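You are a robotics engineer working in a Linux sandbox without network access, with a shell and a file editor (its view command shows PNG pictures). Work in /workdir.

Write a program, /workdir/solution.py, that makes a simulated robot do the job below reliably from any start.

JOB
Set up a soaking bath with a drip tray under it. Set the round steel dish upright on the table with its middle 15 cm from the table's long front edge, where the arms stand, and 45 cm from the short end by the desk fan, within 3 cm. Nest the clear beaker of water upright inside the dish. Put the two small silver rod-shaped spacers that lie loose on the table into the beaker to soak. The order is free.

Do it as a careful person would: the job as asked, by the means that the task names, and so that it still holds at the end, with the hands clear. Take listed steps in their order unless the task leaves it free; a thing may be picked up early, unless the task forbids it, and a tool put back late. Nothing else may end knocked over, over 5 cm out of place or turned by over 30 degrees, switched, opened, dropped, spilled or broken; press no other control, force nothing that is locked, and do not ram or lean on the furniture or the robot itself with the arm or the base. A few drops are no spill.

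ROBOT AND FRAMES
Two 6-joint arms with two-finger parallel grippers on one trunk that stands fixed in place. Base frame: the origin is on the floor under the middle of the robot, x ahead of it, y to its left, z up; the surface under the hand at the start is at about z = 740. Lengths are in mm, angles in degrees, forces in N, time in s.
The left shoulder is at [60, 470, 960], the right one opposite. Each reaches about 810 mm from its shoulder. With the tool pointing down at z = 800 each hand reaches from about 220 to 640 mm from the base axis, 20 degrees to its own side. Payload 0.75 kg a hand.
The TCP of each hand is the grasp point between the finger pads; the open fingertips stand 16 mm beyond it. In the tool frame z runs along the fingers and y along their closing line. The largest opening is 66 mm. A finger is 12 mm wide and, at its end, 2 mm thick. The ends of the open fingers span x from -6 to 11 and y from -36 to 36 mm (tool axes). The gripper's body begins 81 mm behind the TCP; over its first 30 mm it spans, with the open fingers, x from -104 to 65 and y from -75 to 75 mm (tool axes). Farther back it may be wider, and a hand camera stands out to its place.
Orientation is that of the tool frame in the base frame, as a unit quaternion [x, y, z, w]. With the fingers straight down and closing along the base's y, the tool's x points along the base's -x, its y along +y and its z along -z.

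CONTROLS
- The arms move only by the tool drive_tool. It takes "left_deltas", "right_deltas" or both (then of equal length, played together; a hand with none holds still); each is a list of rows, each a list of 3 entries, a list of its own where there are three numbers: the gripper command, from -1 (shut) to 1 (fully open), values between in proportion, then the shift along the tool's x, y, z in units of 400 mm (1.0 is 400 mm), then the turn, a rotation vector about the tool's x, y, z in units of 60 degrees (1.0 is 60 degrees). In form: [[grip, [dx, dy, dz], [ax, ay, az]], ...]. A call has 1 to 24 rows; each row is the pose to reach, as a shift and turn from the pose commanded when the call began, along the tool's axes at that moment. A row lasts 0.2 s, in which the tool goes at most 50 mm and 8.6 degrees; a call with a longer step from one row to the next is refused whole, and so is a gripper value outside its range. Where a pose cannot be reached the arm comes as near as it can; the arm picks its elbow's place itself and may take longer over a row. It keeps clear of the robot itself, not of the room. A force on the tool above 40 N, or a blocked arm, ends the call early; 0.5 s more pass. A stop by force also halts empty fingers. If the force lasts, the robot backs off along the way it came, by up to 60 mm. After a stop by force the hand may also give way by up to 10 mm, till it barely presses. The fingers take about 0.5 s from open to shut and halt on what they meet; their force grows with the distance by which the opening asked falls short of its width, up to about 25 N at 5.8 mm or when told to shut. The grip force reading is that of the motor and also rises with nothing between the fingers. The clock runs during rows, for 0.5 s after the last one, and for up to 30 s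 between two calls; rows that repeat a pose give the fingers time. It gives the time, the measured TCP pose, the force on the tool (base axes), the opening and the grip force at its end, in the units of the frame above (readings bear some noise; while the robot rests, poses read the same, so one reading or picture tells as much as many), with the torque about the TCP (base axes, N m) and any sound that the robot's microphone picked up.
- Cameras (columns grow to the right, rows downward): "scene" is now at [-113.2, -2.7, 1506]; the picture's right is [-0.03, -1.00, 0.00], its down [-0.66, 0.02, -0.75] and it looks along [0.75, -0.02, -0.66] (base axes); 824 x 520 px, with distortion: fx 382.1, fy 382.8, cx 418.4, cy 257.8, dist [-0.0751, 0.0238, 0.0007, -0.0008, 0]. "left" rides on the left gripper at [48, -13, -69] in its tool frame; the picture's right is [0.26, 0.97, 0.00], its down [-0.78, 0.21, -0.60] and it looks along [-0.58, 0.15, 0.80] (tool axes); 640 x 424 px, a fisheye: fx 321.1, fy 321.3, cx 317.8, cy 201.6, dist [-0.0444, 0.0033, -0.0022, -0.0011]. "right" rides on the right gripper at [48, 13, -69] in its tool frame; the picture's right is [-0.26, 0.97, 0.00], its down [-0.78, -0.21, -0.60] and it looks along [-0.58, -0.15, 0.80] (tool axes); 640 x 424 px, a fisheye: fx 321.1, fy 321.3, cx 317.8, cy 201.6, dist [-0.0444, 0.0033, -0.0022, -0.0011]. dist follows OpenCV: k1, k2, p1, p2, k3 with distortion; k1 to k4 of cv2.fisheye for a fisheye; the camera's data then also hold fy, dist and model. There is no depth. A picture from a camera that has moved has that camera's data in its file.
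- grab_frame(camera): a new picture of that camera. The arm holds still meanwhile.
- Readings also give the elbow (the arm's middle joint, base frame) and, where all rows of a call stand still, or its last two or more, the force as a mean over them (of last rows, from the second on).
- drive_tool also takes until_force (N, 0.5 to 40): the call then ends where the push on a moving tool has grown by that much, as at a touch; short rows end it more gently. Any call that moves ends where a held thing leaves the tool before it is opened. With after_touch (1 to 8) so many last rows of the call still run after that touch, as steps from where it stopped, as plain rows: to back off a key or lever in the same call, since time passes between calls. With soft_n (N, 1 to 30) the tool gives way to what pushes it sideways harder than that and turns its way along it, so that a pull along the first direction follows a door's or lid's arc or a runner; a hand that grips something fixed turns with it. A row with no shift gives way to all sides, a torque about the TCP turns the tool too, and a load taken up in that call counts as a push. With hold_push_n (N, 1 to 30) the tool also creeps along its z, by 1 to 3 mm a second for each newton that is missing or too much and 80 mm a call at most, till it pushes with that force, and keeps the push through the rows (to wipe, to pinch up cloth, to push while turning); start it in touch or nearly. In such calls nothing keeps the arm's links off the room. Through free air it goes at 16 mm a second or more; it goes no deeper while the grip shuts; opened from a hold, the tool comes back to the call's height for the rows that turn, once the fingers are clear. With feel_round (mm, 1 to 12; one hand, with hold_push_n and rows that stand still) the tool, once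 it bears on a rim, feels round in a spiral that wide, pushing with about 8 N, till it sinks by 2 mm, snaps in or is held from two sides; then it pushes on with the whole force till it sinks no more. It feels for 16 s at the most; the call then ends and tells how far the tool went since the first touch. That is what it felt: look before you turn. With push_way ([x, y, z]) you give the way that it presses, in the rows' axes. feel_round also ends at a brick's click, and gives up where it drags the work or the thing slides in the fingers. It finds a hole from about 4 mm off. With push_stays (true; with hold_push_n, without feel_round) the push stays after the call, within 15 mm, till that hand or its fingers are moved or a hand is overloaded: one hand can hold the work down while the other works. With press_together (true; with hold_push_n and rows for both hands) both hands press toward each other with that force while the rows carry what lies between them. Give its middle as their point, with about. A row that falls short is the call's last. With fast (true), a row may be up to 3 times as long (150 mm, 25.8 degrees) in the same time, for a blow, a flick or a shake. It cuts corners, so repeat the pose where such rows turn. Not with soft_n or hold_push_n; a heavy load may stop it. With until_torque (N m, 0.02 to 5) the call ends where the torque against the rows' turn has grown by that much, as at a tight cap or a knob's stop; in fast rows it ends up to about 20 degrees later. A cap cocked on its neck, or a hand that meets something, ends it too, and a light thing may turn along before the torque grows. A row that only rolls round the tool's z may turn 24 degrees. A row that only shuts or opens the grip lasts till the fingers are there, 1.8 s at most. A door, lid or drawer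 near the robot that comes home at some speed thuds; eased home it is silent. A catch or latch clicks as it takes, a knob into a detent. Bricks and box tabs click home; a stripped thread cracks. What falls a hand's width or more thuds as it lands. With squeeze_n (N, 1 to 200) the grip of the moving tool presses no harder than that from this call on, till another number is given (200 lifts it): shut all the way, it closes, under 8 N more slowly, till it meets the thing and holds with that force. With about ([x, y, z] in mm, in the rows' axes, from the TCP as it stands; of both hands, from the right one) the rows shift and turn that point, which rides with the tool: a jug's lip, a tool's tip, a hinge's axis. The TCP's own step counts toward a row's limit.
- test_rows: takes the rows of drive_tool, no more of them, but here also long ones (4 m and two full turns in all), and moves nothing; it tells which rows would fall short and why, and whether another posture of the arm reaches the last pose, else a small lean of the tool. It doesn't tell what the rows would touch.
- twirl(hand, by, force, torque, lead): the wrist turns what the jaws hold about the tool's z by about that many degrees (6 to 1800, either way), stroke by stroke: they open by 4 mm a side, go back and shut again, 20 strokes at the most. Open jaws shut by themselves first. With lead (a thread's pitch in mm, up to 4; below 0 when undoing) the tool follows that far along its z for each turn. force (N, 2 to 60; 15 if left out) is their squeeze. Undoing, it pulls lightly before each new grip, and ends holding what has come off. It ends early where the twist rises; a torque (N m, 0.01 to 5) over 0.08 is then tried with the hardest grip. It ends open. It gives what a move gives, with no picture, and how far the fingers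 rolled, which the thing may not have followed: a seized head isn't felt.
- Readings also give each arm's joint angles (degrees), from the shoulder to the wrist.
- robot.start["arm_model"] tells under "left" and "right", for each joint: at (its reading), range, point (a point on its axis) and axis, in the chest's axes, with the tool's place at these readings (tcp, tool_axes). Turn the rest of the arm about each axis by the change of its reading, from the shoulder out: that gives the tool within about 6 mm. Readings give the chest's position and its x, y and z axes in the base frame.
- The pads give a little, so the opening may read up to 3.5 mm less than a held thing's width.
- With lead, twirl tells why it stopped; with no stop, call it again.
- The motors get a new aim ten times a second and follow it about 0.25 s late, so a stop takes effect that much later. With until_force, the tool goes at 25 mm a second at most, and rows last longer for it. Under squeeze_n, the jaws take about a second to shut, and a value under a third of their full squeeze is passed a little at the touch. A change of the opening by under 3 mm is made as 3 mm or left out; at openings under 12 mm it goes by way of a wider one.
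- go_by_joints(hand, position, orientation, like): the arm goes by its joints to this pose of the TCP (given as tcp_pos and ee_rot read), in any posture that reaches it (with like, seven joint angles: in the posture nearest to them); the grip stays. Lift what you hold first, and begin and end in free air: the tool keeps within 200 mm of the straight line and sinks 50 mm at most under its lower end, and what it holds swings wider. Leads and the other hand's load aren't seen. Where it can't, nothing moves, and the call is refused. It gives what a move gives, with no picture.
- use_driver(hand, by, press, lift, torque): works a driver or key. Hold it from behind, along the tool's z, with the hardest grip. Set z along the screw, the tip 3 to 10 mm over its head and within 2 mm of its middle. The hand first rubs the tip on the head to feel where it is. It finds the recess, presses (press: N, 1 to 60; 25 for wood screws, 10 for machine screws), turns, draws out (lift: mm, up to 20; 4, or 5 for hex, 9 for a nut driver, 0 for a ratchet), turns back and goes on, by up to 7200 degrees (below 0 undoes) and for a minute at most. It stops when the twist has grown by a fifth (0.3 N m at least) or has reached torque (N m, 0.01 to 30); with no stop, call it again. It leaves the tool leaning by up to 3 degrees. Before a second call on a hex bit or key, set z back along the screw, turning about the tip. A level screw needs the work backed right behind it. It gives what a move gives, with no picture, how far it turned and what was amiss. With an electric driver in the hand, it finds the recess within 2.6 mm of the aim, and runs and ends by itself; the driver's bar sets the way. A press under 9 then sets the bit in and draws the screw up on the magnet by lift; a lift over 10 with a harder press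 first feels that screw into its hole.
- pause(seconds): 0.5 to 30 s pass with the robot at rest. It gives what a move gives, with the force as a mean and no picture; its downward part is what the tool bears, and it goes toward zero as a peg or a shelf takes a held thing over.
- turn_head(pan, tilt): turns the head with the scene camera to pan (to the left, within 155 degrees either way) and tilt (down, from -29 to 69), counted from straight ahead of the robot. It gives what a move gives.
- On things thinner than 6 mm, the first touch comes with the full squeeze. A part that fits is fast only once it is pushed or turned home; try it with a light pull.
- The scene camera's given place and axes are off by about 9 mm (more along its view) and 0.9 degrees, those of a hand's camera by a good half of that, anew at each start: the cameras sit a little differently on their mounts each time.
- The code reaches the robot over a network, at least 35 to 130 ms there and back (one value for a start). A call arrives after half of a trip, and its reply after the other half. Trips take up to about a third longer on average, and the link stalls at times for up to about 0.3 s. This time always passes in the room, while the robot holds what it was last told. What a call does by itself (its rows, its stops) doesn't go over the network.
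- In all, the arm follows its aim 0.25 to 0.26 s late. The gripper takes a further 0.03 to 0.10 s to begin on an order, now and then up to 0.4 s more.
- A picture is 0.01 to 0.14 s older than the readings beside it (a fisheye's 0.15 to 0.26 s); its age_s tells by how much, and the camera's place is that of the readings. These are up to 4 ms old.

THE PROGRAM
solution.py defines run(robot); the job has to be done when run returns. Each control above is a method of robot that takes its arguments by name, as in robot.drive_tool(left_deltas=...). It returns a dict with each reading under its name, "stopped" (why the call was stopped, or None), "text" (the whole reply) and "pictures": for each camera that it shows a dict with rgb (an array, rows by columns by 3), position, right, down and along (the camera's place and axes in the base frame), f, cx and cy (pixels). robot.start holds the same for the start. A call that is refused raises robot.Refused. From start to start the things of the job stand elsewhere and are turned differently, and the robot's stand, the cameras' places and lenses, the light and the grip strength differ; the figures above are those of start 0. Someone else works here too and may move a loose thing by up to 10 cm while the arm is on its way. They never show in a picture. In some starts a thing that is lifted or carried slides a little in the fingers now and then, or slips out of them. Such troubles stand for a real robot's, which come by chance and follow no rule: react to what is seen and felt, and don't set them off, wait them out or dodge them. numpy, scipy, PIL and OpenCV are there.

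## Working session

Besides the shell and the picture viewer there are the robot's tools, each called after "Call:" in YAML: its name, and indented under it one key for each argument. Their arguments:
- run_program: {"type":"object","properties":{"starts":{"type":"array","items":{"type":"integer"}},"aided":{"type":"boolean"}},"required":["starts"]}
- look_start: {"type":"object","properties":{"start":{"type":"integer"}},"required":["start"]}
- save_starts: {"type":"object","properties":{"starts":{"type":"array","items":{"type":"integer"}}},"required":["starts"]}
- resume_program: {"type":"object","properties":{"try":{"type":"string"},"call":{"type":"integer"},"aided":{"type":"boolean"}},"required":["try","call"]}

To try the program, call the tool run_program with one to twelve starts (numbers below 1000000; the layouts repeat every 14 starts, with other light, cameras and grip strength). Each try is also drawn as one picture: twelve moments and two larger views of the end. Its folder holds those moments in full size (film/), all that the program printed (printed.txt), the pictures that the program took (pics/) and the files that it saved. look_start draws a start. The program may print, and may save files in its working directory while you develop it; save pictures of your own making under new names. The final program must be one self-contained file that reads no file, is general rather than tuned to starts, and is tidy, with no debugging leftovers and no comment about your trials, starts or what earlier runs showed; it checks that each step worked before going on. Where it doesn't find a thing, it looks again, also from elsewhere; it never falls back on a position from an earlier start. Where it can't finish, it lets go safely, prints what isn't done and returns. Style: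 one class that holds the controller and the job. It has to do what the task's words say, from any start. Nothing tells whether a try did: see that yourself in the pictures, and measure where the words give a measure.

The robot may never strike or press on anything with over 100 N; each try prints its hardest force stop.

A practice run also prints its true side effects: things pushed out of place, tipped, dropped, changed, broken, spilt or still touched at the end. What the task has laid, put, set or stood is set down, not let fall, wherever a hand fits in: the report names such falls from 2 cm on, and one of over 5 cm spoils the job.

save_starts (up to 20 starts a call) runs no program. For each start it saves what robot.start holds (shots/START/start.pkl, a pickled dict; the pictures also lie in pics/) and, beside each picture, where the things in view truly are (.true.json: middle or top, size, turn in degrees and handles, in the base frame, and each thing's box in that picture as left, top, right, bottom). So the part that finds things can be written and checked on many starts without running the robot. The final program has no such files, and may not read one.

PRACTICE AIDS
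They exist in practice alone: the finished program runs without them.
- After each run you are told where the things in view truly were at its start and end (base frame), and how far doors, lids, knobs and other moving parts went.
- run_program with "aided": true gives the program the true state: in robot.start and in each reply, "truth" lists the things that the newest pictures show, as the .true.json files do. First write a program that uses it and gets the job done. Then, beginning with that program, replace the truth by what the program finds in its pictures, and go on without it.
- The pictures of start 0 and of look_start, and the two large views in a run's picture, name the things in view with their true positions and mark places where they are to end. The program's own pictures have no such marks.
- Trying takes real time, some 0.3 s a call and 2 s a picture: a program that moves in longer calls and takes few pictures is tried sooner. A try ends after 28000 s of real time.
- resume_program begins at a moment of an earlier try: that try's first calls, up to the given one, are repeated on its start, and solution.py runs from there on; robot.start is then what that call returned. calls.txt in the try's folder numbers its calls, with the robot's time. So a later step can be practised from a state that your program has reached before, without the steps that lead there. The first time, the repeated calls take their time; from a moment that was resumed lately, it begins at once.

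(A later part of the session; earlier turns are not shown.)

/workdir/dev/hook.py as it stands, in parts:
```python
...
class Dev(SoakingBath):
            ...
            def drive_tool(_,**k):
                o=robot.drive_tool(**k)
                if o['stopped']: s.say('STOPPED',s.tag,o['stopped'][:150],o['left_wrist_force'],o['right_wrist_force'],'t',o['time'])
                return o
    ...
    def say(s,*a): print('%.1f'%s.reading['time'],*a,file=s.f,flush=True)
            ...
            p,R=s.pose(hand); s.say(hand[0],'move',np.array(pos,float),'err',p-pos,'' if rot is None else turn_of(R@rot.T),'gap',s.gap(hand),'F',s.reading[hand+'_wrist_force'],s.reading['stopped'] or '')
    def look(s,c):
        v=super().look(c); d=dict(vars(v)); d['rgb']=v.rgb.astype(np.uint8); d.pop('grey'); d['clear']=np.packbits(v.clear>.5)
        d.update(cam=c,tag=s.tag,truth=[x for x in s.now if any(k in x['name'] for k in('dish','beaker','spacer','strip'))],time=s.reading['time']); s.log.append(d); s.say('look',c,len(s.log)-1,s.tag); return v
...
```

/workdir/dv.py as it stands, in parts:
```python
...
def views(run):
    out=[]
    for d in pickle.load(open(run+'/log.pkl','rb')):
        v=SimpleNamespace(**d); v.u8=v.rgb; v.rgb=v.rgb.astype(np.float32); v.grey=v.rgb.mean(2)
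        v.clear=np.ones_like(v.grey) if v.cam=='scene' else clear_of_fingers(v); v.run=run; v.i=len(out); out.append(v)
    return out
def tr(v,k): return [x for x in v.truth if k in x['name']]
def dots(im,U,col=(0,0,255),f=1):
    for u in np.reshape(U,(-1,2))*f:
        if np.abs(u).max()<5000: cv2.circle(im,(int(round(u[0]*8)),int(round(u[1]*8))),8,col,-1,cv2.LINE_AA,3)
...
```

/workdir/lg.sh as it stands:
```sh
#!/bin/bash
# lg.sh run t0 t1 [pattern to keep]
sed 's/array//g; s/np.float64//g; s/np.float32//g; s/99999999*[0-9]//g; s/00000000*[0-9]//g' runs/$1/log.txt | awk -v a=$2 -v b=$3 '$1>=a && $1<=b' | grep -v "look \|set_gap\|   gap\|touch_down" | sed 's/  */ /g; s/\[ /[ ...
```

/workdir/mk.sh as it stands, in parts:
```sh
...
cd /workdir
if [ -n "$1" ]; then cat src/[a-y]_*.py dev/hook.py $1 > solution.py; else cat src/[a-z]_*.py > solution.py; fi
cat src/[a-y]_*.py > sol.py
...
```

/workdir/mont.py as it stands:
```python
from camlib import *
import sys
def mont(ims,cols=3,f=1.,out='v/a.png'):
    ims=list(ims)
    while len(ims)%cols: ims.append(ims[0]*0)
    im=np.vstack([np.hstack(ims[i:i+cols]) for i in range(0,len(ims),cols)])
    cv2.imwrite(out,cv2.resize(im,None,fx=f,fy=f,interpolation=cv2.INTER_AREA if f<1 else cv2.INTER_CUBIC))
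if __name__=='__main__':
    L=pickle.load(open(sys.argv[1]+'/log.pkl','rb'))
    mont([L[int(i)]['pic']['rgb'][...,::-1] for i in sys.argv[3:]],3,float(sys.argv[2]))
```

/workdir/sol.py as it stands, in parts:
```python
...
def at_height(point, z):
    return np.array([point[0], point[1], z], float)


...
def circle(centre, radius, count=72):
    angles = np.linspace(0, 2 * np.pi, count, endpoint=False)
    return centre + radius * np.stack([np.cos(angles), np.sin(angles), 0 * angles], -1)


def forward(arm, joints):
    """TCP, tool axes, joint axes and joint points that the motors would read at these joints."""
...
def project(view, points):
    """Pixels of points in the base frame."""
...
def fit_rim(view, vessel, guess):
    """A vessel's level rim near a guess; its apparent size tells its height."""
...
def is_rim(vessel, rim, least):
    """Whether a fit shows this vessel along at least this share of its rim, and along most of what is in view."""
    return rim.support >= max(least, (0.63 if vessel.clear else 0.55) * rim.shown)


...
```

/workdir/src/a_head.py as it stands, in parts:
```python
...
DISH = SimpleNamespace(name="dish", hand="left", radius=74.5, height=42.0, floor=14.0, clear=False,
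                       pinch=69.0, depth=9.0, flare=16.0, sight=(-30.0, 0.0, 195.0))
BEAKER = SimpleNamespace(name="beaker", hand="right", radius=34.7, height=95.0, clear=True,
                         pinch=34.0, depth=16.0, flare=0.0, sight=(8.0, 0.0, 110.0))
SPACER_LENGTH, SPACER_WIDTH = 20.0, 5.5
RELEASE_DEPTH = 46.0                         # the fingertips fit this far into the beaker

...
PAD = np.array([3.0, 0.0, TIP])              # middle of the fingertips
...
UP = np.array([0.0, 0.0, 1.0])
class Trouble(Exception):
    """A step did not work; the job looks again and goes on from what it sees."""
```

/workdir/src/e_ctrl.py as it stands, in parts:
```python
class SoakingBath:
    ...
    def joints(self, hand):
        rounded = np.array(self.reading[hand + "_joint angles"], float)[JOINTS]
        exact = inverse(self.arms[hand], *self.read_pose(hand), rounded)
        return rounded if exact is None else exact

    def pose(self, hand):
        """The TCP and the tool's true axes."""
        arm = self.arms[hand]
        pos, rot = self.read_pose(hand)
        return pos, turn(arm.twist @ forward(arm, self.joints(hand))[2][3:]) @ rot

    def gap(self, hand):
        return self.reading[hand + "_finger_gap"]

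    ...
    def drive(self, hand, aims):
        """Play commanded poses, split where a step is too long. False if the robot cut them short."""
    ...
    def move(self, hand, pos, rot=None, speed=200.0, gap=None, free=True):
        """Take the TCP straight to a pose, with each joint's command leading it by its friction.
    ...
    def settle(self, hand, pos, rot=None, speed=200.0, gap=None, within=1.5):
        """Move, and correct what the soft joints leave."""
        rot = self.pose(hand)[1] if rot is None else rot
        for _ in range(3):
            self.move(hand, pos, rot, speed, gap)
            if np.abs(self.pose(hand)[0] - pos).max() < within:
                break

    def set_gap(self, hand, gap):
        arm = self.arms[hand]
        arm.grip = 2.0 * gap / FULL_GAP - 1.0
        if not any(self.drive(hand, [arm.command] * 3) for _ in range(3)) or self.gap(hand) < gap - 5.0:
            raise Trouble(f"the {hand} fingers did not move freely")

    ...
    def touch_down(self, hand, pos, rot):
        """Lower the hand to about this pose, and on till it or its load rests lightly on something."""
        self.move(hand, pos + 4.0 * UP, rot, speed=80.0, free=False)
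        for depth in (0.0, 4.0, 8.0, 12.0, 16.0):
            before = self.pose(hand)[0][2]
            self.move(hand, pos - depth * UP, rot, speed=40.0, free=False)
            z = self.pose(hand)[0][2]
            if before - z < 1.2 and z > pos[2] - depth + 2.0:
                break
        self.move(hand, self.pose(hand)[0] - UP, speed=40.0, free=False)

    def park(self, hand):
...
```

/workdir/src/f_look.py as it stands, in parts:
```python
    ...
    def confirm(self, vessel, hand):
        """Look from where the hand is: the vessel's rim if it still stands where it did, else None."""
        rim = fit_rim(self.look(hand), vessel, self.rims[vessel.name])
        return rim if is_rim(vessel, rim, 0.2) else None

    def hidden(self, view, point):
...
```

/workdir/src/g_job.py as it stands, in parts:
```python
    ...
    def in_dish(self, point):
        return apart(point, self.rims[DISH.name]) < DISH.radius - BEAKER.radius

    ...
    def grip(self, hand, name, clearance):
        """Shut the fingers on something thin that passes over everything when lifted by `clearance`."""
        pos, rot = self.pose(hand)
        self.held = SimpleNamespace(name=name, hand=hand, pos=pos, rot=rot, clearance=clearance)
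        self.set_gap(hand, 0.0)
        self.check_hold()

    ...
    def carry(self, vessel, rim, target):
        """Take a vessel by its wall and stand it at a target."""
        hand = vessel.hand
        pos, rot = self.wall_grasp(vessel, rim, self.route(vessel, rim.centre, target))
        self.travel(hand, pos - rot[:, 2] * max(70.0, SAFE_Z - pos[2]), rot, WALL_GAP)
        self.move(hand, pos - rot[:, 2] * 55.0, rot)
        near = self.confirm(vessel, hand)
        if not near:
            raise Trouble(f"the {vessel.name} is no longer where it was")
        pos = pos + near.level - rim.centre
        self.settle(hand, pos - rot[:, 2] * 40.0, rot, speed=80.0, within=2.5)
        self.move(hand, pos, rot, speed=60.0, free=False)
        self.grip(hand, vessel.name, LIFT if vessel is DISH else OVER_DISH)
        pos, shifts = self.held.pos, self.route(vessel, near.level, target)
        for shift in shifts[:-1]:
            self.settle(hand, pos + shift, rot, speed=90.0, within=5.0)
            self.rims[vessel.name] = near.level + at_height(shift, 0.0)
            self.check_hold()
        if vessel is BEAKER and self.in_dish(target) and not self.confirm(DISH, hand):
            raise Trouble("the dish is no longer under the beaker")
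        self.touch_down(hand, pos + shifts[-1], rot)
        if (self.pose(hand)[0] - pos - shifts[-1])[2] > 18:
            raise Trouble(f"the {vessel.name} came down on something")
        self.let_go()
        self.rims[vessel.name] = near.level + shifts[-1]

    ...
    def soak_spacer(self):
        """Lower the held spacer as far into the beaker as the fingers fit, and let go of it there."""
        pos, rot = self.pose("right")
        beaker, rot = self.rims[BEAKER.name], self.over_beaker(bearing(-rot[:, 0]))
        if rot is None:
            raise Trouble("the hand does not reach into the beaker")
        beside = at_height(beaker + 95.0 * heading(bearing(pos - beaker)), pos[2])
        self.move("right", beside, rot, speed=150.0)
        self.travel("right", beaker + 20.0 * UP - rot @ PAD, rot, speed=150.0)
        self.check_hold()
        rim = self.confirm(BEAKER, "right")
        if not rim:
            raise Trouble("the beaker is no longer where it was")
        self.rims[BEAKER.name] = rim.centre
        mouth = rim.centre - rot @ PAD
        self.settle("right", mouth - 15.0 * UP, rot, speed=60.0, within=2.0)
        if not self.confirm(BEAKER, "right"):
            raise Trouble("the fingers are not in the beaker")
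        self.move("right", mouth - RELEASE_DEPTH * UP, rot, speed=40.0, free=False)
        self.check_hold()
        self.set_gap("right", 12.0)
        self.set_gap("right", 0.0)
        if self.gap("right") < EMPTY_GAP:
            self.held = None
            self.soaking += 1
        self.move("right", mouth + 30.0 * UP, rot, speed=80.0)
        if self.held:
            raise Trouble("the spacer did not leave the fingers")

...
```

```bash
cd /workdir && awk '$2>=170 && $2<=182' runs/011_start5/calls.txt; awk '$2>=131 && $2<=144' runs/011_start2/calls.txt; grep -n "STOPPED" runs/011_*/log.txt | cut -c1-250; grep -h -B1 -A3 "gap 4.[0-9] F" runs/011_start9/log.txt | grep -A3 " 80[0-9]\.[0-9]\] err" | cut -c1-140 | tail -12; awk '$1>=197 && $1<=262' runs/011_start2/log.txt | grep " = " | cut -c1-200
```

```text
119 171.0 s drive_tool
120 171.1 s grab_frame
121 173.3 s drive_tool
122 179.3 s drive_tool
123 181.2 s drive_tool
90 131.9 s drive_tool
91 132.0 s grab_frame
92 134.2 s drive_tool
93 141.1 s drive_tool
94 143.1 s drive_tool
runs/011_start10/log.txt:124:125.7 STOPPED soak_spacer stopped in row 7 (right hand): the held thing left the tool; the commanded pose is now the measured one [-0.1, 0.2, 1.1] [-1.8, -2.1, 0.0] t 128.0
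runs/011_start5/log.txt:150:159.9 STOPPED grip stopped in row 2 (right hand): the force on the tool passed its limit at 40 N (the readings are from after the stop); the commanded pose is now the me [0.2, 0.5, -0.5] [5.1, 2.8, 2.2] t 160.8
--
156.2 r move [ 470.9 -310.   807.2] err [-0.8  1.9  0. ] [-0.1  0.1 -0. ] gap 4.4 F [-3.7, -1.4, -9.5] 
156.2 >> soak_spacer
158.0 r move [ 409.  -261.7  807.2] err [-1.   0.3 -0.8] [ 0.  -0.2  0.3] gap 4.4 F [16.8, 8.3, -6.1] 
159.8 r move [ 407.8 -261.4  870.9] err [ 1.3  1.1 -1.7]  gap 4.4 F [-1.9, -1.1, -10.6] 
161.8 r move [ 336.2 -203.5  870.9] err [3.1 1.  4.2] [ 0.2 -0.5  0. ] gap 4.4 F [14.0, 11.5, -3.0] 
161.8 >> confirm beaker
--
166.3 r move [ 335.3 -200.5  805.2] err [-0.2  0.9  1.9] [-0.  -0.   0.3] gap 4.4 F [2.9, 2.5, 6.3] 
171.7 r move [ 335.3 -200.5  881.2] err [-1.   0.9  2.7] [ 0.1 -0.2 -0.1] gap 0.0 F [-1.3, -0.7, -11.2] 
171.7    gap 66.0 0.0
171.7    TRUE [('dish', [400.0, 150.0, 761.0], -90.0, 0), ('beaker', [336.0, -194.0, 787.0], -131.0, 0), ('spacer', [315.0, -194.0, 747.0], 
215.9    = {'dish': array([347.8, 146.7, 785.2]), 'beaker': array([ 363.6, -346.1,  833.4])} [(array([386.3, -76.9, 741.1]), 76.0, np.float32(1.32))]
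223.1    = (array([ 363.5, -346.1,  832.8]), array([ 363.4, -346.1,  833.4]), '1.00 0.93', 69.0) [([368.0, -345.0, 787.0], 0)]
227.8    = [389.9 -77.  740.6] 78.0 1.06 [([366.0, -346.0, 747.0], -81.0), ([390.0, -74.0, 743.0], 78.0)]
230.1    = [392.4 -74.3 740.6] 84.0 1.07 [([366.0, -346.0, 747.0], -81.0), ([390.0, -74.0, 743.0], 78.0)]
245.5    = (array([ 368. , -348.2,  833.8]), array([ 368.1, -347.9,  832.8]), '0.63 0.63', None) [([368.0, -345.0, 787.0], 0)]
248.7    = (array([ 368.4, -348.3,  834. ]), array([ 368.5, -348.1,  833.8]), '0.45 0.45', None) [([368.0, -345.0, 787.0], 0)]
```

```bash
cd /workdir && cat > solution.py <<'E'
import numpy as np
def run(robot):
    def go(g,dz,n=3):
        o=robot.drive_tool(right_deltas=[[2*g/66-1,[0,0,dz/400],[0,0,0]]]*n)
        print('g',g,'dz',dz,'t',round(o['time'],1),'z',o['right_tcp_pos'],'gap',o['right_finger_gap'],'F',o['right_wrist_force'],'grip',o['right_finger_force'],o['stopped'])
    go(0,0)
    go(12,0)
    go(12,8)
    for k in range(9): go(12,3)
    go(0,-12); go(0,-20); go(0,-40)
E
```

```text
(no output)
```

Call:
resume_program:
  try: "011_start5"
  call: 120

```text
start 5: the program ran to its end; ended at 189 s after 15 calls; force stops 1, the hardest at 40 N; side effects: none; picture: runs/012_start5/film.png
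truly, at the start (base frame, mm): steel parts dish middle [449.0, 69.0, 761.0], turned 167.0 degrees; table front strip top [435.0, -170.0, 740.0], turned -90.0 degrees; lab beaker middle [508.0, -238.0, 787.0], turned 165.0 degrees; 20 mm steel spacer middle [424.0, -248.0, 743.0], turned -22.0 degrees; 20 mm steel spacer middle [508.0, -168.0, 743.0], turned -53.0 degrees; kitchen scale tare button middle [575.0, 245.0, 759.0], slid to -0.0 (shut 0.0, open 2.0); soldering iron middle [681.0, 50.0, 778.0], turned -90.0 degrees; sponge middle [630.0, 155.0, 756.0]; cell tester button middle [606.0, -250.0, 763.0], slid to -0.0 (shut 0.0, open 2.0); soldering iron cord middle [642.0, -13.0, 748.0]; green rechargeable cell middle [583.0, -355.0, 747.0], turned -95.0 degrees; soldering iron rest middle [668.0, 50.0, 761.0], turned -90.0 degrees; green practice board middle [610.0, -120.0, 744.0], turned -84.0 degrees; orange cell tester middle [635.0, -250.0, 754.0], turned -90.0 degrees; blue rechargeable cell middle [625.0, -358.0, 747.0], turned -91.0 degrees
truly, at the end (base frame, mm): steel parts dish middle [449.0, 69.0, 761.0], turned 167.0 degrees; table front strip top [435.0, -170.0, 740.0], turned -90.0 degrees; lab beaker middle [482.0, -393.0, 787.0], turned 171.0 degrees; 20 mm steel spacer middle [480.0, -402.0, 747.0], turned -54.0 degrees; 20 mm steel spacer middle [467.0, -398.0, 747.0], turned -55.0 degrees; green rechargeable cell middle [583.0, -355.0, 747.0], turned -95.0 degrees; blue memory card middle [590.0, -440.0, 741.0], turned -98.0 degrees; blue rechargeable cell middle [625.0, -358.0, 747.0], turned -91.0 degrees; black memory card middle [650.0, -440.0, 741.0], turned -84.0 degrees; cell tester button middle [606.0, -250.0, 763.0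], slid to -0.0 (shut 0.0, open 2.0); orange rechargeable cell middle [659.0, -361.0, 747.0], turned -87.0 degrees; orange cell tester middle [635.0, -250.0, 754.0], turned -90.0 degrees; purple rechargeable cell middle [701.0, -364.0, 747.0], turned -83.0 degrees; black battery pack middle [732.0, -550.0, 752.0], turned -90.0 degrees; green practice board middle [610.0, -120.0, 744.0], turned -84.0 degrees; gear motor middle [617.0, -675.0, 765.0], turned -90.0 degrees
truly, parts that move: kitchen scale tare button slides from 0 (shut) to 2 (open) mm: -0 at the start, -0 to -0 on the way, -0 at the end; cell tester button slides from 0 (shut) to 2 (open) mm: -0 at the start, -0 to -0 on the way, -0 at the end; desk fan vanes turns from 0 (shut) to 180 (open) degrees: 0 at the start, 0 to 0 on the way, 0 at the end; desk fan speed dial turns from 0 (shut) to 120 (open) degrees: 0 at the start, 0 to 0 on the way, 0 at the end; soldering station switch slides from 0 (shut) to 14 (open) mm: 0 at the start, 0 to 0 on the way, 0 at the end; soldering heat dial turns from 0 (shut) to 200 (open) degrees: 0 at the start, 0 to 0 on the way, 0 at the end; card writer button slides from 0 (shut) to 2 (open) mm: -0 at the start, -0 to -0 on the way, -0 at the end; motor wheel turns from 0 (shut) to 360 (open) degrees: -0 at the start, -0 to -0 on the way, -0 at the end
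g 0 dz 0 t 172.3 z [480.8, -392.8, 834.5] gap 4.2 F [2.2, 0.1, 6.0] grip 33.0 None
g 12 dz 0 t 173.7 z [480.4, -392.9, 834.1] gap 12.3 F [3.5, -0.6, 3.9] grip 0.0 None
g 12 dz 8 t 174.8 z [480.7, -391.7, 828.8] gap 12.3 F [2.0, 0.4, 5.7] grip 0.0 None
g 12 dz 3 t 176.0 z [480.6, -391.5, 825.7] gap 12.3 F [1.2, -1.2, 6.4] grip 0.1 None
g 12 dz 3 t 177.1 z [481.0, -391.6, 822.3] gap 12.3 F [2.3, -0.6, 5.7] grip 0.1 None
g 12 dz 3 t 178.3 z [480.7, -391.5, 818.9] gap 12.3 F [3.0, -1.0, 5.1] grip 0.0 None
g 12 dz 3 t 179.5 z [480.9, -391.4, 816.0] gap 12.0 F [-0.6, -1.0, 5.7] grip 0.0 None
g 12 dz 3 t 180.6 z [481.6, -391.3, 813.8] gap 11.8 F [1.9, -1.0, 8.1] grip 0.0 None
g 12 dz 3 t 181.8 z [482.5, -391.4, 812.9] gap 11.5 F [3.8, -0.5, 9.8] grip 0.1 None
g 12 dz 3 t 182.9 z [482.9, -391.0, 812.0] gap 11.2 F [0.9, -2.4, 11.5] grip 0.0 None
g 12 dz 3 t 184.1 z [484.1, -391.0, 811.0] gap 10.9 F [4.1, -1.9, 15.2] grip 0.0 None
g 12 dz 3 t 185.3 z [484.9, -391.0, 810.1] gap 10.6 F [-0.1, -2.6, 16.7] grip 0.1 None
g 0 dz -12 t 186.4 z [478.2, -390.6, 805.1] gap 0.0 F [-3.4, -1.3, -1.8] grip 26.1 None
g 0 dz -20 t 187.6 z [473.3, -391.0, 815.3] gap 0.0 F [-1.9, -0.7, -9.0] grip 26.0 None
g 0 dz -40 t 188.7 z [472.0, -393.5, 853.4] gap 0.0 F [-1.0, -0.4, -8.5] grip 25.6 None
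```

```bash
cd /workdir && awk '$1>=152 && $1<=165' runs/011_start5/log.txt | cut -c1-250 | sed 's/  */ /g'; for r in 4 2 8 9 10; do grep -B1 -A1 ">> grip" runs/011_start$r/log.txt | grep "r move.* 7[56][0-9]\.[0-9]\] err" | cut -c1-120| sed 's/  */ /g'; done
```

```text
153.4 r move [ 416.6 -243.7 804.8] err [-1.5 0.5 1.8] [0.2 0.1 0.1] gap 24.1 F [1.9, 1.1, 5.4] 
153.4 >> spacer_near
153.4 look right 32 spacer_near
153.4 = [ 421.4 -247.1 743.8] -22.0 0.85 [([424.0, -248.0, 743.0], -22.0), ([476.0, -399.0, 747.0], -53.0)]
155.2 r move [ 418.7 -245.9 771. ] err [-1.2 1.1 -1.1] [0.1 0.1 0.3] gap 24.1 F [-1.0, 0.8, 5.2] 
156.4 r move [ 418.7 -245.9 761. ] err [-2.1 -0.1 -1.9] [-0.2 0.4 -0.1] gap 24.1 F [-6.3, -4.2, 4.8] 
157.5 r move [ 418.7 -245.9 757. ] err [-1.3 0.1 0.2] [-0.3 0.3 -0.1] gap 23.5 F [-12.6, -8.3, 7.2] 
158.7 r move [ 418.7 -245.9 753. ] err [-1. 0.5 4. ] [-0.2 0.1 -0. ] gap 23.0 F [-5.5, -5.5, 15.5] 
159.9 r move [ 417.7 -245.4 756. ] err [ 0. -0.1 1. ] gap 23.2 F [1.0, -0.1, 12.3] 
159.9 >> grip
159.9 STOPPED grip stopped in row 2 (right hand): the force on the tool passed its limit at 40 N (the readings are from after the stop); the commanded pose is now the me [0.2, 0.5, -0.5] [5.1, 2.8, 2.2] t 160.8
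162.0 gap 66.1 4.2
162.0 TRUE [('dish', [449.0, 69.0, 761.0], 167.0, 0), ('beaker', [488.0, -396.0, 787.0], 172.0, 0), ('spacer', [426.0, -246.0, 743.0], -23.0, 31), ('spacer', [476.0, -399.0, 747.0], -53.0, 60)]
163.8 r move [ 417.7 -245.5 807. ] err [-0.2 -0.3 3.7] [ 0. -0.5 -0.4] gap 4.2 F [2.2, 1.6, -9.2] 
163.8 >> soak_spacer
112.5 r move [ 408.1 -145. 755.7] err [0.3 0.9 0.9] gap 24.0 F [-7.5, -9.4, 6.9] 
145.5 r move [ 448.6 -198.5 755.7] err [-0.2 -0.1 1. ] gap 24.8 F [-8.2, -7.4, 9.0] 
121.3 r move [ 310.8 -210.6 756.2] err [-0.4 0.1 1.1] gap 23.7 F [5.0, 4.9, 9.3] 
195.8 r move [ 355.8 -124.6 756.5] err [-0.3 0.1 1.1] gap 24.2 F [-8.7, -9.0, 6.1] 
235.7 r move [393.1 -71.3 756.8] err [0.3 0.5 1.1] gap 24.3 F [-13.2, -15.1, 6.0] 
118.6 r move [ 442.8 -210.3 755.2] err [-0.1 0. 1.1] gap 24.2 F [-0.8, -1.2, 9.0] 
152.1 r move [ 377.5 -177.3 754.9] err [0. 0. 1.] gap 24.2 F [-2.0, -2.5, 11.2] 
116.0 r move [ 502.9 -125. 756.4] err [0. 0. 1.1] gap 24.1 F [-15.4, -10.1, 8.6] 
153.0 r move [ 470.1 -310.3 755.9] err [0.8 0.3 1.3] gap 23.8 F [-17.9, -8.2, 8.5] 
85.1 r move [ 462.8 -145.4 754.1] err [-0.1 -0.1 1. ] gap 24.3 F [-9.7, -6.3, 9.2] 
119.2 r move [ 374. -171.2 753.8] err [-0.1 0.1 1. ] gap 23.9 F [-7.9, -6.5, 12.0] 
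```

```bash
cd /workdir && cat > ed.py <<'E'
def sub(p,pairs):
    s=open(p).read()
    for a,b in pairs:
        assert s.count(a)==1,(p,a,s.count(a))
        s=s.replace(a,b)
    open(p,'w').write(s)
E
python3 - <<'E'
from ed import sub
sub('src/a_head.py',[("RELEASE_DEPTH = 46.0                         # the fingertips fit this far into the beaker",
"RELEASE_DEPTH = 30.0                         # this far into the beaker the fingers still have room to open")])
sub('src/e_ctrl.py',[
("""        self.move(hand, self.pose(hand)[0] - UP, speed=40.0, free=False)
""","""        arm = self.arms[hand]
        slack = self.joints(hand) + (arm.leads[1] + arm.leads[-1]) / 2
        self.drive(hand, [forward(arm, slack)[:2]] * 2)
"""),
('''and on till it or its load rests lightly on something."""''','''on till it or its load rests on something, and ease off."""'''),
])
sub('src/g_job.py',[
("""        self.move(hand, pos - rot[:, 2] * 55.0, rot)
        near = self.confirm(vessel, hand)
        if not near:
            raise Trouble(f"the {vessel.name} is no longer where it was")
        pos = pos + near.level - rim.centre
        self.settle(hand, pos - rot[:, 2] * 40.0, rot, speed=80.0, within=2.5)
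        self.move(hand, pos, rot, speed=60.0, free=False)
        self.grip(""","""        self.move(hand, pos - rot[:, 2] * 55.0, rot)
        near = self.confirm(vessel, hand)
        pos = pos + near.level - rim.centre
        self.settle(hand, pos - rot[:, 2] * 40.0, rot, speed=80.0, within=2.5)
        self.confirm(vessel, hand)
        self.move(hand, pos, rot, speed=60.0, free=False)
        if self.pose(hand)[0][2] > pos[2] + 8:
            raise Trouble(f"the fingers met the {vessel.name} too early")
        self.grip("""),
("""        if vessel is BEAKER and self.in_dish(target) and not self.confirm(DISH, hand):
            raise Trouble("the dish is no longer under the beaker")
""","""        if vessel is BEAKER and self.in_dish(target):
            self.confirm(DISH, hand)
"""),
("""        rim = self.confirm(BEAKER, "right")
        if not rim:
            raise Trouble("the beaker is no longer where it was")
        self.rims[BEAKER.name] = rim.centre
        mouth = rim.centre - rot @ PAD
        self.settle("right", mouth - 15.0 * UP, rot, speed=60.0, within=2.0)
        if not self.confirm(BEAKER, "right"):
            raise Trouble("the fingers are not in the beaker")
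""","""        self.rims[BEAKER.name] = self.confirm(BEAKER, "right").centre
        mouth = self.rims[BEAKER.name] - rot @ PAD
        self.settle("right", mouth - 10.0 * UP, rot, speed=60.0, within=2.0)
        self.confirm(BEAKER, "right")
"""),
])
sub('src/f_look.py',[
('''the vessel's rim if it still stands where it did, else None."""''','''measure a vessel's rim anew, if it still stands where it did."""'''),
("""        return rim if is_rim(vessel, rim, 0.2) else None
""","""        if not is_rim(vessel, rim, 0.2):
            raise Trouble(f"the {vessel.name} is no longer where it was")
        return rim
"""),
])
sub('dev/hook.py',[("    def look(s,c):","""    def set_gap(s,h,g):
        t=s.reading['time']
        try: super().set_gap(h,g)
        finally: s.say('   set_gap',h,g,'->',s.gap(h),'dt %.1f'%(s.reading['time']-t),s.pose(h)[0],s.reading[h+'_wrist_force'])
    def look(s,c):""")])
E
./mk.sh dev/full.py
```

```text
(no output)
```

Call:
run_program:
  starts: [6,7,12,13,19,15]
  aided: true

```text
start 6: the program ran to its end; ended at 238 s after 162 calls; force stops 0; side effects: none; picture: runs/013_start6/film.png
truly, at the start (base frame, mm): steel parts dish middle [381.0, 143.0, 761.0], turned -80.0 degrees; table front strip top [385.0, -170.0, 740.0], turned -90.0 degrees; lab beaker middle [293.0, -244.0, 787.0], turned 91.0 degrees; 20 mm steel spacer middle [362.0, -144.0, 743.0], turned -120.0 degrees; 20 mm steel spacer middle [486.0, -214.0, 743.0], turned 161.0 degrees; kitchen scale tare button middle [525.0, 245.0, 759.0], slid to -0.0 (shut 0.0, open 2.0); soldering iron middle [631.0, 50.0, 778.0], turned -90.0 degrees; sponge middle [580.0, 155.0, 756.0]; soldering iron cord middle [592.0, -13.0, 748.0]; soldering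 iron rest middle [618.0, 50.0, 761.0], turned -90.0 degrees; cell tester button middle [556.0, -250.0, 763.0], slid to -0.0 (shut 0.0, open 2.0); green practice board middle [560.0, -120.0, 744.0], turned -84.0 degrees; green rechargeable cell middle [533.0, -355.0, 747.0], turned -95.0 degrees; orange cell tester middle [585.0, -250.0, 754.0], turned -90.0 degrees; kitchen scale middle [611.0, 300.0, 749.0], turned -90.0 degrees; blue rechargeable cell middle [575.0, -358.0, 747.0], turned -91.0 degrees
truly, at the end (base frame, mm): steel parts dish middle [401.0, -35.0, 761.0], turned -85.0 degrees; table front strip top [385.0, -170.0, 740.0], turned -90.0 degrees; lab beaker middle [396.0, -38.0, 801.0], turned 88.0 degrees; kitchen scale tare button middle [525.0, 245.0, 759.0], slid to -0.0 (shut 0.0, open 2.0); green rechargeable cell middle [533.0, -355.0, 747.0], turned -95.0 degrees; cell tester button middle [556.0, -250.0, 763.0], slid to -0.0 (shut 0.0, open 2.0); blue memory card middle [540.0, -440.0, 741.0], turned -98.0 degrees; blue rechargeable cell middle [575.0, -358.0, 747.0], turned -91.0 degrees; orange cell tester middle [585.0, -250.0, 754.0], turned -90.0 degrees; orange rechargeable cell middle [609.0, -361.0, 747.0], turned -87.0 degrees; kitchen scale middle [611.0, 300.0, 749.0], turned -90.0 degrees; black memory card middle [600.0, -440.0, 741.0], turned -84.0 degrees; sponge middle [580.0, 155.0, 756.0]
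truly, parts that move: kitchen scale tare button slides from 0 (shut) to 2 (open) mm: -0 at the start, -0 to -0 on the way, -0 at the end; cell tester button slides from 0 (shut) to 2 (open) mm: -0 at the start, -0 to -0 on the way, -0 at the end; desk fan vanes turns from 0 (shut) to 180 (open) degrees: 0 at the start, 0 to 0 on the way, 0 at the end; desk fan speed dial turns from 0 (shut) to 120 (open) degrees: 0 at the start, 0 to 0 on the way, 0 at the end; soldering heat dial turns from 0 (shut) to 200 (open) degrees: 0 at the start, 0 to 0 on the way, 0 at the end; soldering station switch slides from 0 (shut) to 14 (open) mm: 0 at the start, 0 to 0 on the way, 0 at the end; card writer button slides from 0 (shut) to 2 (open) mm: -0 at the start, -0 to -0 on the way, -0 at the end
Done: both spacers in the beaker.
Done: the hands clear.
Done: the dish at its place with the beaker in it.

start 7: the program ran to its end; ended at 263 s after 190 calls; force stops 0; side effects: none; picture: runs/013_start7/film.png
truly, at the start (base frame, mm): steel parts dish middle [400.0, 150.0, 761.0], turned -90.0 degrees; table front strip top [385.0, -170.0, 740.0], turned -90.0 degrees; lab beaker middle [306.0, -216.0, 787.0], turned 5.0 degrees; 20 mm steel spacer middle [394.0, -122.0, 743.0], turned -19.0 degrees; kitchen scale tare button middle [525.0, 245.0, 759.0], slid to -0.0 (shut 0.0, open 2.0); soldering iron middle [631.0, 50.0, 778.0], turned -90.0 degrees; sponge middle [580.0, 155.0, 756.0]; soldering iron cord middle [592.0, -13.0, 748.0]; soldering iron rest middle [618.0, 50.0, 761.0], turned -90.0 degrees; green practice board middle [560.0, -120.0, 744.0], turned -84.0 degrees; cell tester button middle [556.0, -250.0, 763.0], slid to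 -0.0 (shut 0.0, open 2.0); kitchen scale middle [611.0, 300.0, 749.0], turned -90.0 degrees
truly, at the end (base frame, mm): steel parts dish middle [403.0, -34.0, 761.0], turned -95.0 degrees; table front strip top [385.0, -170.0, 740.0], turned -90.0 degrees; lab beaker middle [398.0, -33.0, 801.0], turned 5.0 degrees; kitchen scale tare button middle [525.0, 245.0, 759.0], slid to -0.0 (shut 0.0, open 2.0); green rechargeable cell middle [533.0, -355.0, 747.0], turned -95.0 degrees; cell tester button middle [556.0, -250.0, 763.0], slid to -0.0 (shut 0.0, open 2.0); blue memory card middle [540.0, -440.0, 741.0], turned -98.0 degrees; blue rechargeable cell middle [575.0, -358.0, 747.0], turned -91.0 degrees; orange cell tester middle [585.0, -250.0, 754.0], turned -90.0 degrees; orange rechargeable cell middle [609.0, -361.0, 747.0], turned -87.0 degrees; kitchen scale middle [611.0, 300.0, 749.0], turned -90.0 degrees; sponge middle [580.0, 155.0, 756.0]; black memory card middle [600.0, -440.0, 741.0], turned -84.0 degrees
truly, parts that move: kitchen scale tare button slides from 0 (shut) to 2 (open) mm: -0 at the start, -0 to -0 on the way, -0 at the end; cell tester button slides from 0 (shut) to 2 (open) mm: -0 at the start, -0 to -0 on the way, -0 at the end; desk fan vanes turns from 0 (shut) to 180 (open) degrees: 0 at the start, 0 to 0 on the way, 0 at the end; desk fan speed dial turns from 0 (shut) to 120 (open) degrees: 0 at the start, 0 to 0 on the way, 0 at the end; soldering heat dial turns from 0 (shut) to 200 (open) degrees: 0 at the start, 0 to 0 on the way, 0 at the end; soldering station switch slides from 0 (shut) to 14 (open) mm: 0 at the start, 0 to 0 on the way, 0 at the end; card writer button slides from 0 (shut) to 2 (open) mm: -0 at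 the start, -0 to -0 on the way, -0 at the end; battery pack switch slides from 0 (shut) to 14 (open) mm: 0 at the start, 0 to 0 on the way, 0 at the end
Done: both spacers in the beaker.
Done: the hands clear.
Done: the dish at its place with the beaker in it.

start 12: the program ran to its end; ended at 403 s after 263 calls; force stops 0; side effects: none; picture: runs/013_start12/film.png
truly, at the start (base frame, mm): steel parts dish middle [341.0, 222.0, 761.0], turned -92.0 degrees; table front strip top [335.0, -170.0, 740.0], turned -90.0 degrees; lab beaker middle [398.0, -319.0, 787.0], turned 157.0 degrees; 20 mm steel spacer middle [386.0, -140.0, 743.0], turned -82.0 degrees; 20 mm steel spacer middle [452.0, -181.0, 743.0], turned 135.0 degrees; cell tester button middle [506.0, -250.0, 763.0], slid to -0.0 (shut 0.0, open 2.0); soldering iron middle [581.0, 50.0, 778.0], turned -90.0 degrees; orange cell tester middle [535.0, -250.0, 754.0], turned -90.0 degrees; green rechargeable cell middle [483.0, -355.0, 747.0], turned -95.0 degrees; green practice board middle [510.0, -120.0, 744.0], turned -84.0 degrees; sponge middle [530.0, 155.0, 756.0]; blue rechargeable cell middle [525.0, -358.0, 747.0], turned -91.0 degrees; soldering iron cord middle [542.0, -13.0, 748.0]; kitchen scale tare button middle [475.0, 245.0, 759.0], slid to -0.0 (shut 0.0, open 2.0); soldering iron rest middle [568.0, 50.0, 761.0], turned -90.0 degrees; orange rechargeable cell middle [559.0, -361.0, 747.0], turned -87.0 degrees
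truly, at the end (base frame, mm): steel parts dish middle [356.0, -30.0, 761.0], turned -98.0 degrees; table front strip top [335.0, -170.0, 740.0], turned -90.0 degrees; lab beaker middle [356.0, -28.0, 801.0], turned 161.0 degrees; kitchen scale tare button middle [475.0, 245.0, 759.0], slid to -0.0 (shut 0.0, open 2.0); green rechargeable cell middle [483.0, -355.0, 747.0], turned -95.0 degrees; cell tester button middle [506.0, -250.0, 763.0], slid to -0.0 (shut 0.0, open 2.0); blue memory card middle [490.0, -440.0, 741.0], turned -98.0 degrees; blue rechargeable cell middle [525.0, -358.0, 747.0], turned -91.0 degrees; orange cell tester middle [535.0, -250.0, 754.0], turned -90.0 degrees; kitchen scale middle [561.0, 300.0, 749.0], turned -90.0 degrees; orange rechargeable cell middle [559.0, -361.0, 747.0], turned -87.0 degrees; sponge middle [530.0, 155.0, 756.0]; black memory card middle [550.0, -440.0, 741.0], turned -84.0 degrees; green practice board middle [510.0, -120.0, 744.0], turned -84.0 degrees; purple rechargeable cell middle [601.0, -364.0, 747.0], turned -83.0 degrees; desk fan vanes middle [542.0, 638.0, 885.0], turned to 0.0 degrees (shut 0.0, open 180.0)
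truly, parts that move: cell tester button slides from 0 (shut) to 2 (open) mm: -0 at the start, -0 to -0 on the way, -0 at the end; kitchen scale tare button slides from 0 (shut) to 2 (open) mm: -0 at the start, -0 to -0 on the way, -0 at the end; desk fan vanes turns from 0 (shut) to 180 (open) degrees: 0 at the start, 0 to 0 on the way, 0 at the end; soldering heat dial turns from 0 (shut) to 200 (open) degrees: 0 at the start, 0 to 0 on the way, 0 at the end; card writer button slides from 0 (shut) to 2 (open) mm: -0 at the start, -0 to -0 on the way, -0 at the end; soldering station switch slides from 0 (shut) to 14 (open) mm: 0 at the start, 0 to 0 on the way, 0 at the end; cell charger lid turns from 0 (shut) to 110 (open) degrees: -0 at the start, -0 to -0 on the way, -0 at the end; battery pack switch slides from 0 (shut) to 14 (open) mm: 0 at the start, 0 to 0 on the way, 0 at the end
Mishap: stopped in row 5 (right hand): the held thing left the tool; the commanded pose is now the measured one.
Done: both spacers in the beaker.
Done: the hands clear.
Done: the dish at its place with the beaker in it.

start 13: the program ran to its end; ended at 231 s after 158 calls; force stops 0; side effects: none; picture: runs/013_start13/film.png
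truly, at the start (base frame, mm): steel parts dish middle [338.0, 89.0, 761.0], turned 83.0 degrees; table front strip top [335.0, -170.0, 740.0], turned -90.0 degrees; lab beaker middle [286.0, -257.0, 787.0], turned 0.0 degrees; 20 mm steel spacer middle [432.0, -224.0, 743.0], turned 88.0 degrees; 20 mm steel spacer middle [455.0, -86.0, 743.0], turned -146.0 degrees; cell tester button middle [506.0, -250.0, 763.0], slid to -0.0 (shut 0.0, open 2.0); soldering iron middle [581.0, 50.0, 778.0], turned -90.0 degrees; green rechargeable cell middle [483.0, -355.0, 747.0], turned -95.0 degrees; sponge middle [530.0, 155.0, 756.0]; orange cell tester middle [535.0, -250.0, 754.0], turned -90.0 degrees; kitchen scale tare button middle [475.0, 245.0, 759.0], slid to -0.0 (shut 0.0, open 2.0); blue rechargeable cell middle [525.0, -358.0, 747.0], turned -91.0 degrees; soldering iron cord middle [542.0, -13.0, 748.0]; soldering iron rest middle [568.0, 50.0, 761.0], turned -90.0 degrees; orange rechargeable cell middle [559.0, -361.0, 747.0], turned -87.0 degrees; blue memory card middle [490.0, -440.0, 741.0], turned -98.0 degrees
truly, at the end (base frame, mm): steel parts dish middle [355.0, -36.0, 761.0], turned 82.0 degrees; table front strip top [335.0, -170.0, 740.0], turned -90.0 degrees; lab beaker middle [350.0, -37.0, 801.0], turned 5.0 degrees; kitchen scale tare button middle [475.0, 245.0, 759.0], slid to -0.0 (shut 0.0, open 2.0); green rechargeable cell middle [483.0, -355.0, 747.0], turned -95.0 degrees; cell tester button middle [506.0, -250.0, 763.0], slid to -0.0 (shut 0.0, open 2.0); blue memory card middle [490.0, -440.0, 741.0], turned -98.0 degrees; blue rechargeable cell middle [525.0, -358.0, 747.0], turned -91.0 degrees; orange cell tester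 middle [535.0, -250.0, 754.0], turned -90.0 degrees; kitchen scale middle [561.0, 300.0, 749.0], turned -90.0 degrees; orange rechargeable cell middle [559.0, -361.0, 747.0], turned -87.0 degrees; sponge middle [530.0, 155.0, 756.0]; black memory card middle [550.0, -440.0, 741.0], turned -84.0 degrees; green practice board middle [510.0, -120.0, 744.0], turned -84.0 degrees; purple rechargeable cell middle [601.0, -364.0, 747.0], turned -83.0 degrees; desk fan vanes middle [542.0, 638.0, 885.0], turned to 0.0 degrees (shut 0.0, open 180.0)
truly, parts that move: cell tester button slides from 0 (shut) to 2 (open) mm: -0 at the start, -0 to -0 on the way, -0 at the end; kitchen scale tare button slides from 0 (shut) to 2 (open) mm: -0 at the start, -0 to -0 on the way, -0 at the end; desk fan vanes turns from 0 (shut) to 180 (open) degrees: 0 at the start, 0 to 0 on the way, 0 at the end; soldering heat dial turns from 0 (shut) to 200 (open) degrees: 0 at the start, 0 to 0 on the way, 0 at the end; card writer button slides from 0 (shut) to 2 (open) mm: -0 at the start, -0 to -0 on the way, -0 at the end; soldering station switch slides from 0 (shut) to 14 (open) mm: 0 at the start, 0 to 0 on the way, 0 at the end; cell charger lid turns from 0 (shut) to 110 (open) degrees: -0 at the start, -0 to -0 on the way, -0 at the end
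Done: both spacers in the beaker.
Done: the hands clear.
Done: the dish at its place with the beaker in it.

start 19: the program ran to its end; ended at 491 s after 333 calls; force stops 0; side effects: none; picture: runs/013_start19/film.png
truly, at the start (base frame, mm): steel parts dish middle [449.0, 69.0, 761.0], turned 167.0 degrees; table front strip top [435.0, -170.0, 740.0], turned -90.0 degrees; lab beaker middle [508.0, -238.0, 787.0], turned 165.0 degrees; 20 mm steel spacer middle [424.0, -248.0, 743.0], turned -22.0 degrees; 20 mm steel spacer middle [508.0, -168.0, 743.0], turned -53.0 degrees; cell tester button middle [606.0, -250.0, 763.0], slid to -0.0 (shut 0.0, open 2.0); green rechargeable cell middle [583.0, -355.0, 747.0], turned -95.0 degrees; orange cell tester middle [635.0, -250.0, 754.0], turned -90.0 degrees; green practice board middle [610.0, -120.0, 744.0], turned -84.0 degrees; blue rechargeable cell middle [625.0, -358.0, 747.0], turned -91.0 degrees
truly, at the end (base frame, mm): steel parts dish middle [449.0, -36.0, 761.0], turned 165.0 degrees; table front strip top [435.0, -170.0, 740.0], turned -90.0 degrees; lab beaker middle [449.0, -37.0, 801.0], turned -175.0 degrees; green rechargeable cell middle [583.0, -355.0, 747.0], turned -95.0 degrees; kitchen scale tare button middle [575.0, 245.0, 759.0], slid to -0.0 (shut 0.0, open 2.0); cell tester button middle [606.0, -250.0, 763.0], slid to -0.0 (shut 0.0, open 2.0); blue memory card middle [590.0, -440.0, 741.0], turned -98.0 degrees; blue rechargeable cell middle [625.0, -358.0, 747.0], turned -91.0 degrees
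truly, parts that move: cell tester button slides from 0 (shut) to 2 (open) mm: -0 at the start, -0 to -0 on the way, -0 at the end; kitchen scale tare button slides from 0 (shut) to 2 (open) mm: -0 at the start, -0 to -0 on the way, -0 at the end; desk fan vanes turns from 0 (shut) to 180 (open) degrees: 0 at the start, 0 to 0 on the way, 0 at the end; desk fan speed dial turns from 0 (shut) to 120 (open) degrees: 0 at the start, 0 to 0 on the way, 0 at the end; soldering station switch slides from 0 (shut) to 14 (open) mm: 0 at the start, 0 to 0 on the way, 0 at the end; soldering heat dial turns from 0 (shut) to 200 (open) degrees: 0 at the start, 0 to 0 on the way, 0 at the end; card writer button slides from 0 (shut) to 2 (open) mm: -0 at the start, -0 to -0 on the way, -0 at the end; motor wheel turns from 0 (shut) to 360 (open) degrees: -0 at the start, -0 to -0 on the way, -0 at the end
Mishap: the spacer is no longer where it was.
Mishap: the dish is no longer where it was.
Mishap: the dish is no longer where it was.
Mishap: the dish is no longer where it was.
Mishap: the dish is no longer where it was.
Mishap: the dish is no longer where it was.
Mishap: the dish is no longer where it was.
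Mishap: the dish is no longer where it was.
Done: both spacers in the beaker.
Done: the hands clear.
Done: the dish at its place with the beaker in it.

start 15: the program ran to its end; ended at 225 s after 160 calls; force stops 0; side effects: none; picture: runs/013_start15/film.png
truly, at the start (base frame, mm): steel parts dish middle [390.0, 187.0, 761.0], turned 2.0 degrees; table front strip top [385.0, -170.0, 740.0], turned -90.0 degrees; lab beaker middle [356.0, -259.0, 787.0], turned 121.0 degrees; 20 mm steel spacer middle [492.0, -279.0, 743.0], turned 148.0 degrees; 20 mm steel spacer middle [466.0, -138.0, 743.0], turned 175.0 degrees; kitchen scale tare button middle [525.0, 245.0, 759.0], slid to -0.0 (shut 0.0, open 2.0); soldering iron middle [631.0, 50.0, 778.0], turned -90.0 degrees; sponge middle [580.0, 155.0, 756.0]; cell tester button middle [556.0, -250.0, 763.0], slid to -0.0 (shut 0.0, open 2.0); soldering iron cord middle [592.0, -13.0, 748.0]; soldering iron rest middle [618.0, 50.0, 761.0], turned -90.0 degrees; green rechargeable cell middle [533.0, -355.0, 747.0], turned -95.0 degrees; orange cell tester middle [585.0, -250.0, 754.0], turned -90.0 degrees; green practice board middle [560.0, -120.0, 744.0], turned -84.0 degrees; blue rechargeable cell middle [575.0, -358.0, 747.0], turned -91.0 degrees; kitchen scale middle [611.0, 300.0, 749.0], turned -90.0 degrees
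truly, at the end (base frame, mm): steel parts dish middle [405.0, -29.0, 761.0], turned 1.0 degrees; table front strip top [385.0, -170.0, 740.0], turned -90.0 degrees; lab beaker middle [403.0, -27.0, 801.0], turned 125.0 degrees; kitchen scale tare button middle [525.0, 245.0, 759.0], slid to -0.0 (shut 0.0, open 2.0); green rechargeable cell middle [533.0, -355.0, 747.0], turned -95.0 degrees; cell tester button middle [556.0, -250.0, 763.0], slid to -0.0 (shut 0.0, open 2.0); blue memory card middle [540.0, -440.0, 741.0], turned -98.0 degrees; blue rechargeable cell middle [575.0, -358.0, 747.0], turned -91.0 degrees; orange cell tester middle [585.0, -250.0, 754.0], turned -90.0 degrees; kitchen scale middle [611.0, 300.0, 749.0], turned -90.0 degrees; orange rechargeable cell middle [609.0, -361.0, 747.0], turned -87.0 degrees; sponge middle [580.0, 155.0, 756.0]
truly, parts that move: kitchen scale tare button slides from 0 (shut) to 2 (open) mm: -0 at the start, -0 to -0 on the way, -0 at the end; cell tester button slides from 0 (shut) to 2 (open) mm: -0 at the start, -0 to -0 on the way, -0 at the end; desk fan vanes turns from 0 (shut) to 180 (open) degrees: 0 at the start, 0 to 0 on the way, 0 at the end; desk fan speed dial turns from 0 (shut) to 120 (open) degrees: 0 at the start, 0 to 0 on the way, 0 at the end; soldering heat dial turns from 0 (shut) to 200 (open) degrees: 0 at the start, 0 to 0 on the way, 0 at the end; soldering station switch slides from 0 (shut) to 14 (open) mm: 0 at the start, 0 to 0 on the way, 0 at the end; card writer button slides from 0 (shut) to 2 (open) mm: -0 at the start, -0 to -0 on the way, -0 at the end; cell charger lid turns from 0 (shut) to 110 (open) degrees: -0 at the start, -0 to -0 on the way, -0 at the end
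Done: both spacers in the beaker.
Done: the hands clear.
Done: the dish at its place with the beaker in it.
```

```bash
cd /workdir && ./lg.sh 013_start19 0 900 " = |>> (carry|confirm|rec|spacer_near)" 175 | sed -n '8,52p'; python3 - <<'E'
from dv import *
V=views('runs/013_start19')
c=[v for v in V if v.tag=='confirm' and v.cam=='left']
print([(v.i,round(v.time)) for v in c])
ims=[]
for v in c[:3]+c[-3:]:
    im=v.u8[...,::-1].copy(); d=tr(v,'dish')[0]
    r=fit_rim(v,DISH,at_height(d['centre'],782)); dots(im,project(v,circle(r.level,74.5*np.linalg.norm(r.level-v.pos)/np.linalg.norm(r.centre-v.pos))))
    cv2.drawContours(im,cv2.findContours((v.clear>.5).astype(np.uint8),cv2.RETR_LIST,cv2.CHAIN_APPROX_NONE)[0],-1,(0,255,0),1)
    print(v.i,r.centre,d['centre'],r.shown,r.support); ims.append(im)
mont(ims,3,.85)
E
```

```text
75.0 = (([502.7, -239. , 835. ]), ([502.7, -239. , 835. ]), '1.00 0.94', -12.2) [([508.0, -238.0, 787.0], 0)]
77.6 = (([502.4, -239. , 835. ]), ([502.4, -239. , 835. ]), '1.00 0.93', -24.6) [([508.0, -238.0, 787.0], 0)]
77.6 >> carry beaker
83.9 >> confirm beaker
83.9 = (([503.4, -236.7, 836. ]), ([503.7, -237. , 835. ]), '0.72 0.68', -9.4) [([508.0, -238.0, 787.0], 0)]
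85.4 >> confirm beaker
85.4 = (([503.4, -236.7, 836.4]), ([503.9, -237.3, 835. ]), '0.69 0.68', -6.8) [([508.0, -238.0, 787.0], 0)]
108.0 = (([487. , -368.6, 832.9]), ([486.6, -368.5, 835. ]), '1.00 0.93', 0.0) [([492.0, -369.0, 787.0], 0)]
111.7 >> spacer_near
111.7 = [504. -166.9 742.8] -50.0 1.24 [([424.0, -248.0, 743.0], -22.0), ([508.0, -168.0, 743.0], -53.0)]
113.9 >> spacer_near
113.9 >> recover
130.0 = {'dish': ([444.3, 74. , 780.9]), 'beaker': ([487. , -368.6, 832.9])} [(([462.6, -86. , 742.8]), -48.0, (1.3)), (([418.7, -247. , 742.8]), -22.0, (1.1))]
138.6 = (([487.5, -368.7, 833.4]), ([487.1, -368.6, 835. ]), '1.00 0.93', -12.2) [([492.0, -369.0, 787.0], 0)]
142.1 >> spacer_near
142.1 = [462.2 -88.6 741.2] -50.0 1.15 [([424.0, -248.0, 743.0], -22.0), ([466.0, -88.0, 743.0], -47.0)]
144.3 >> spacer_near
144.3 = [463.8 -91.1 741.2] -42.0 1.16 [([424.0, -248.0, 743.0], -22.0), ([466.0, -88.0, 743.0], -47.0)]
161.4 >> confirm beaker
161.4 = (([487.2, -367.8, 834.4]), ([487.4, -368.1, 833.4]), '0.60 0.60', None) [([492.0, -369.0, 787.0], 0)]
163.2 >> confirm beaker
163.2 = (([487.9, -368. , 835.1]), ([488.1, -368.4, 834.4]), '0.47 0.47', None) [([492.0, -369.0, 787.0], 0)]
180.4 >> spacer_near
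180.4 = [425.1 -241.5 741.2] -24.0 0.84 [([424.0, -248.0, 743.0], -22.0), ([482.0, -370.0, 747.0], -52.0)]
182.6 >> spacer_near
182.6 = [421.7 -247. 741.2] -22.0 0.92 [([424.0, -248.0, 743.0], -22.0), ([482.0, -370.0, 747.0], -52.0)]
195.7 >> confirm beaker
195.7 = (([490.8, -367.4, 834.7]), ([490.7, -367.3, 834.4]), '0.62 0.59', -6.8) [([492.0, -369.0, 787.0], 0)]
197.5 >> confirm beaker
197.5 = (([490.4, -367.3, 833.1]), ([491.1, -367.9, 834.7]), '0.47 0.44', -6.8) [([492.0, -369.0, 787.0], 0)]
212.5 = (([487.1, -368.8, 834.5]), ([487.4, -368.8, 833.4]), '1.00 0.93', -12.2) [([492.0, -369.0, 787.0], 0)]
212.5 >> recover
218.7 = (([444.2, 73.6, 781.6]), ([444.4, 73.7, 780.9]), '0.87 0.77', None) [([449.0, 69.0, 761.0], 0)]
218.7 >> carry dish
223.4 >> confirm dish
223.4 = (([447.5, 67.3, 775.6]), ([442.9, 70.1, 781.6]), '0.33 0.26', None) [([449.0, 69.0, 761.0], 0)]
226.0 >> confirm dish
226.0 >> recover
232.0 = (([444. , 74.3, 781.6]), ([444.2, 74.3, 780.9]), '0.85 0.71', None) [([449.0, 69.0, 761.0], 0)]
232.0 >> carry dish
236.8 >> confirm dish
236.8 = (([449.7, 66.4, 776.7]), ([445.8, 68.9, 781.6]), '0.33 0.29', None) [([449.0, 69.0, 761.0], 0)]
238.2 >> confirm dish
238.2 >> recover
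244.2 = (([444.5, 74.2, 781.6]), ([444.7, 74.2, 780.9]), '0.85 0.77', None) [([449.0, 69.0, 761.0], 0)]
[(47, 223), (48, 226), (50, 237), (51, 238), (53, 249), (54, 250), (56, 261), (57, 263), (75, 374), (76, 375), (78, 386), (79, 388), (81, 398), (82, 400), (84, 411), (85, 412)]
47 [447.2  67.3 775.9] [449.0, 69.0, 761.0] 0.3333333333333333 0.25833333333333336
48 [448.1  68.  776. ] [449.0, 69.0, 761.0] 0.24166666666666667 0.15
50 [450.4  67.1 776.9] [449.0, 69.0, 761.0] 0.31666666666666665 0.2833333333333333
82 [445.7  67.2 776.6] [449.0, 69.0, 761.0] 0.23333333333333334 0.13333333333333333
84 [450.4  68.5 774.9] [449.0, 69.0, 761.0] 0.325 0.2833333333333333
85 [450.   68.1 775.8] [449.0, 69.0, 761.0] 0.2833333333333333 0.23333333333333334
```

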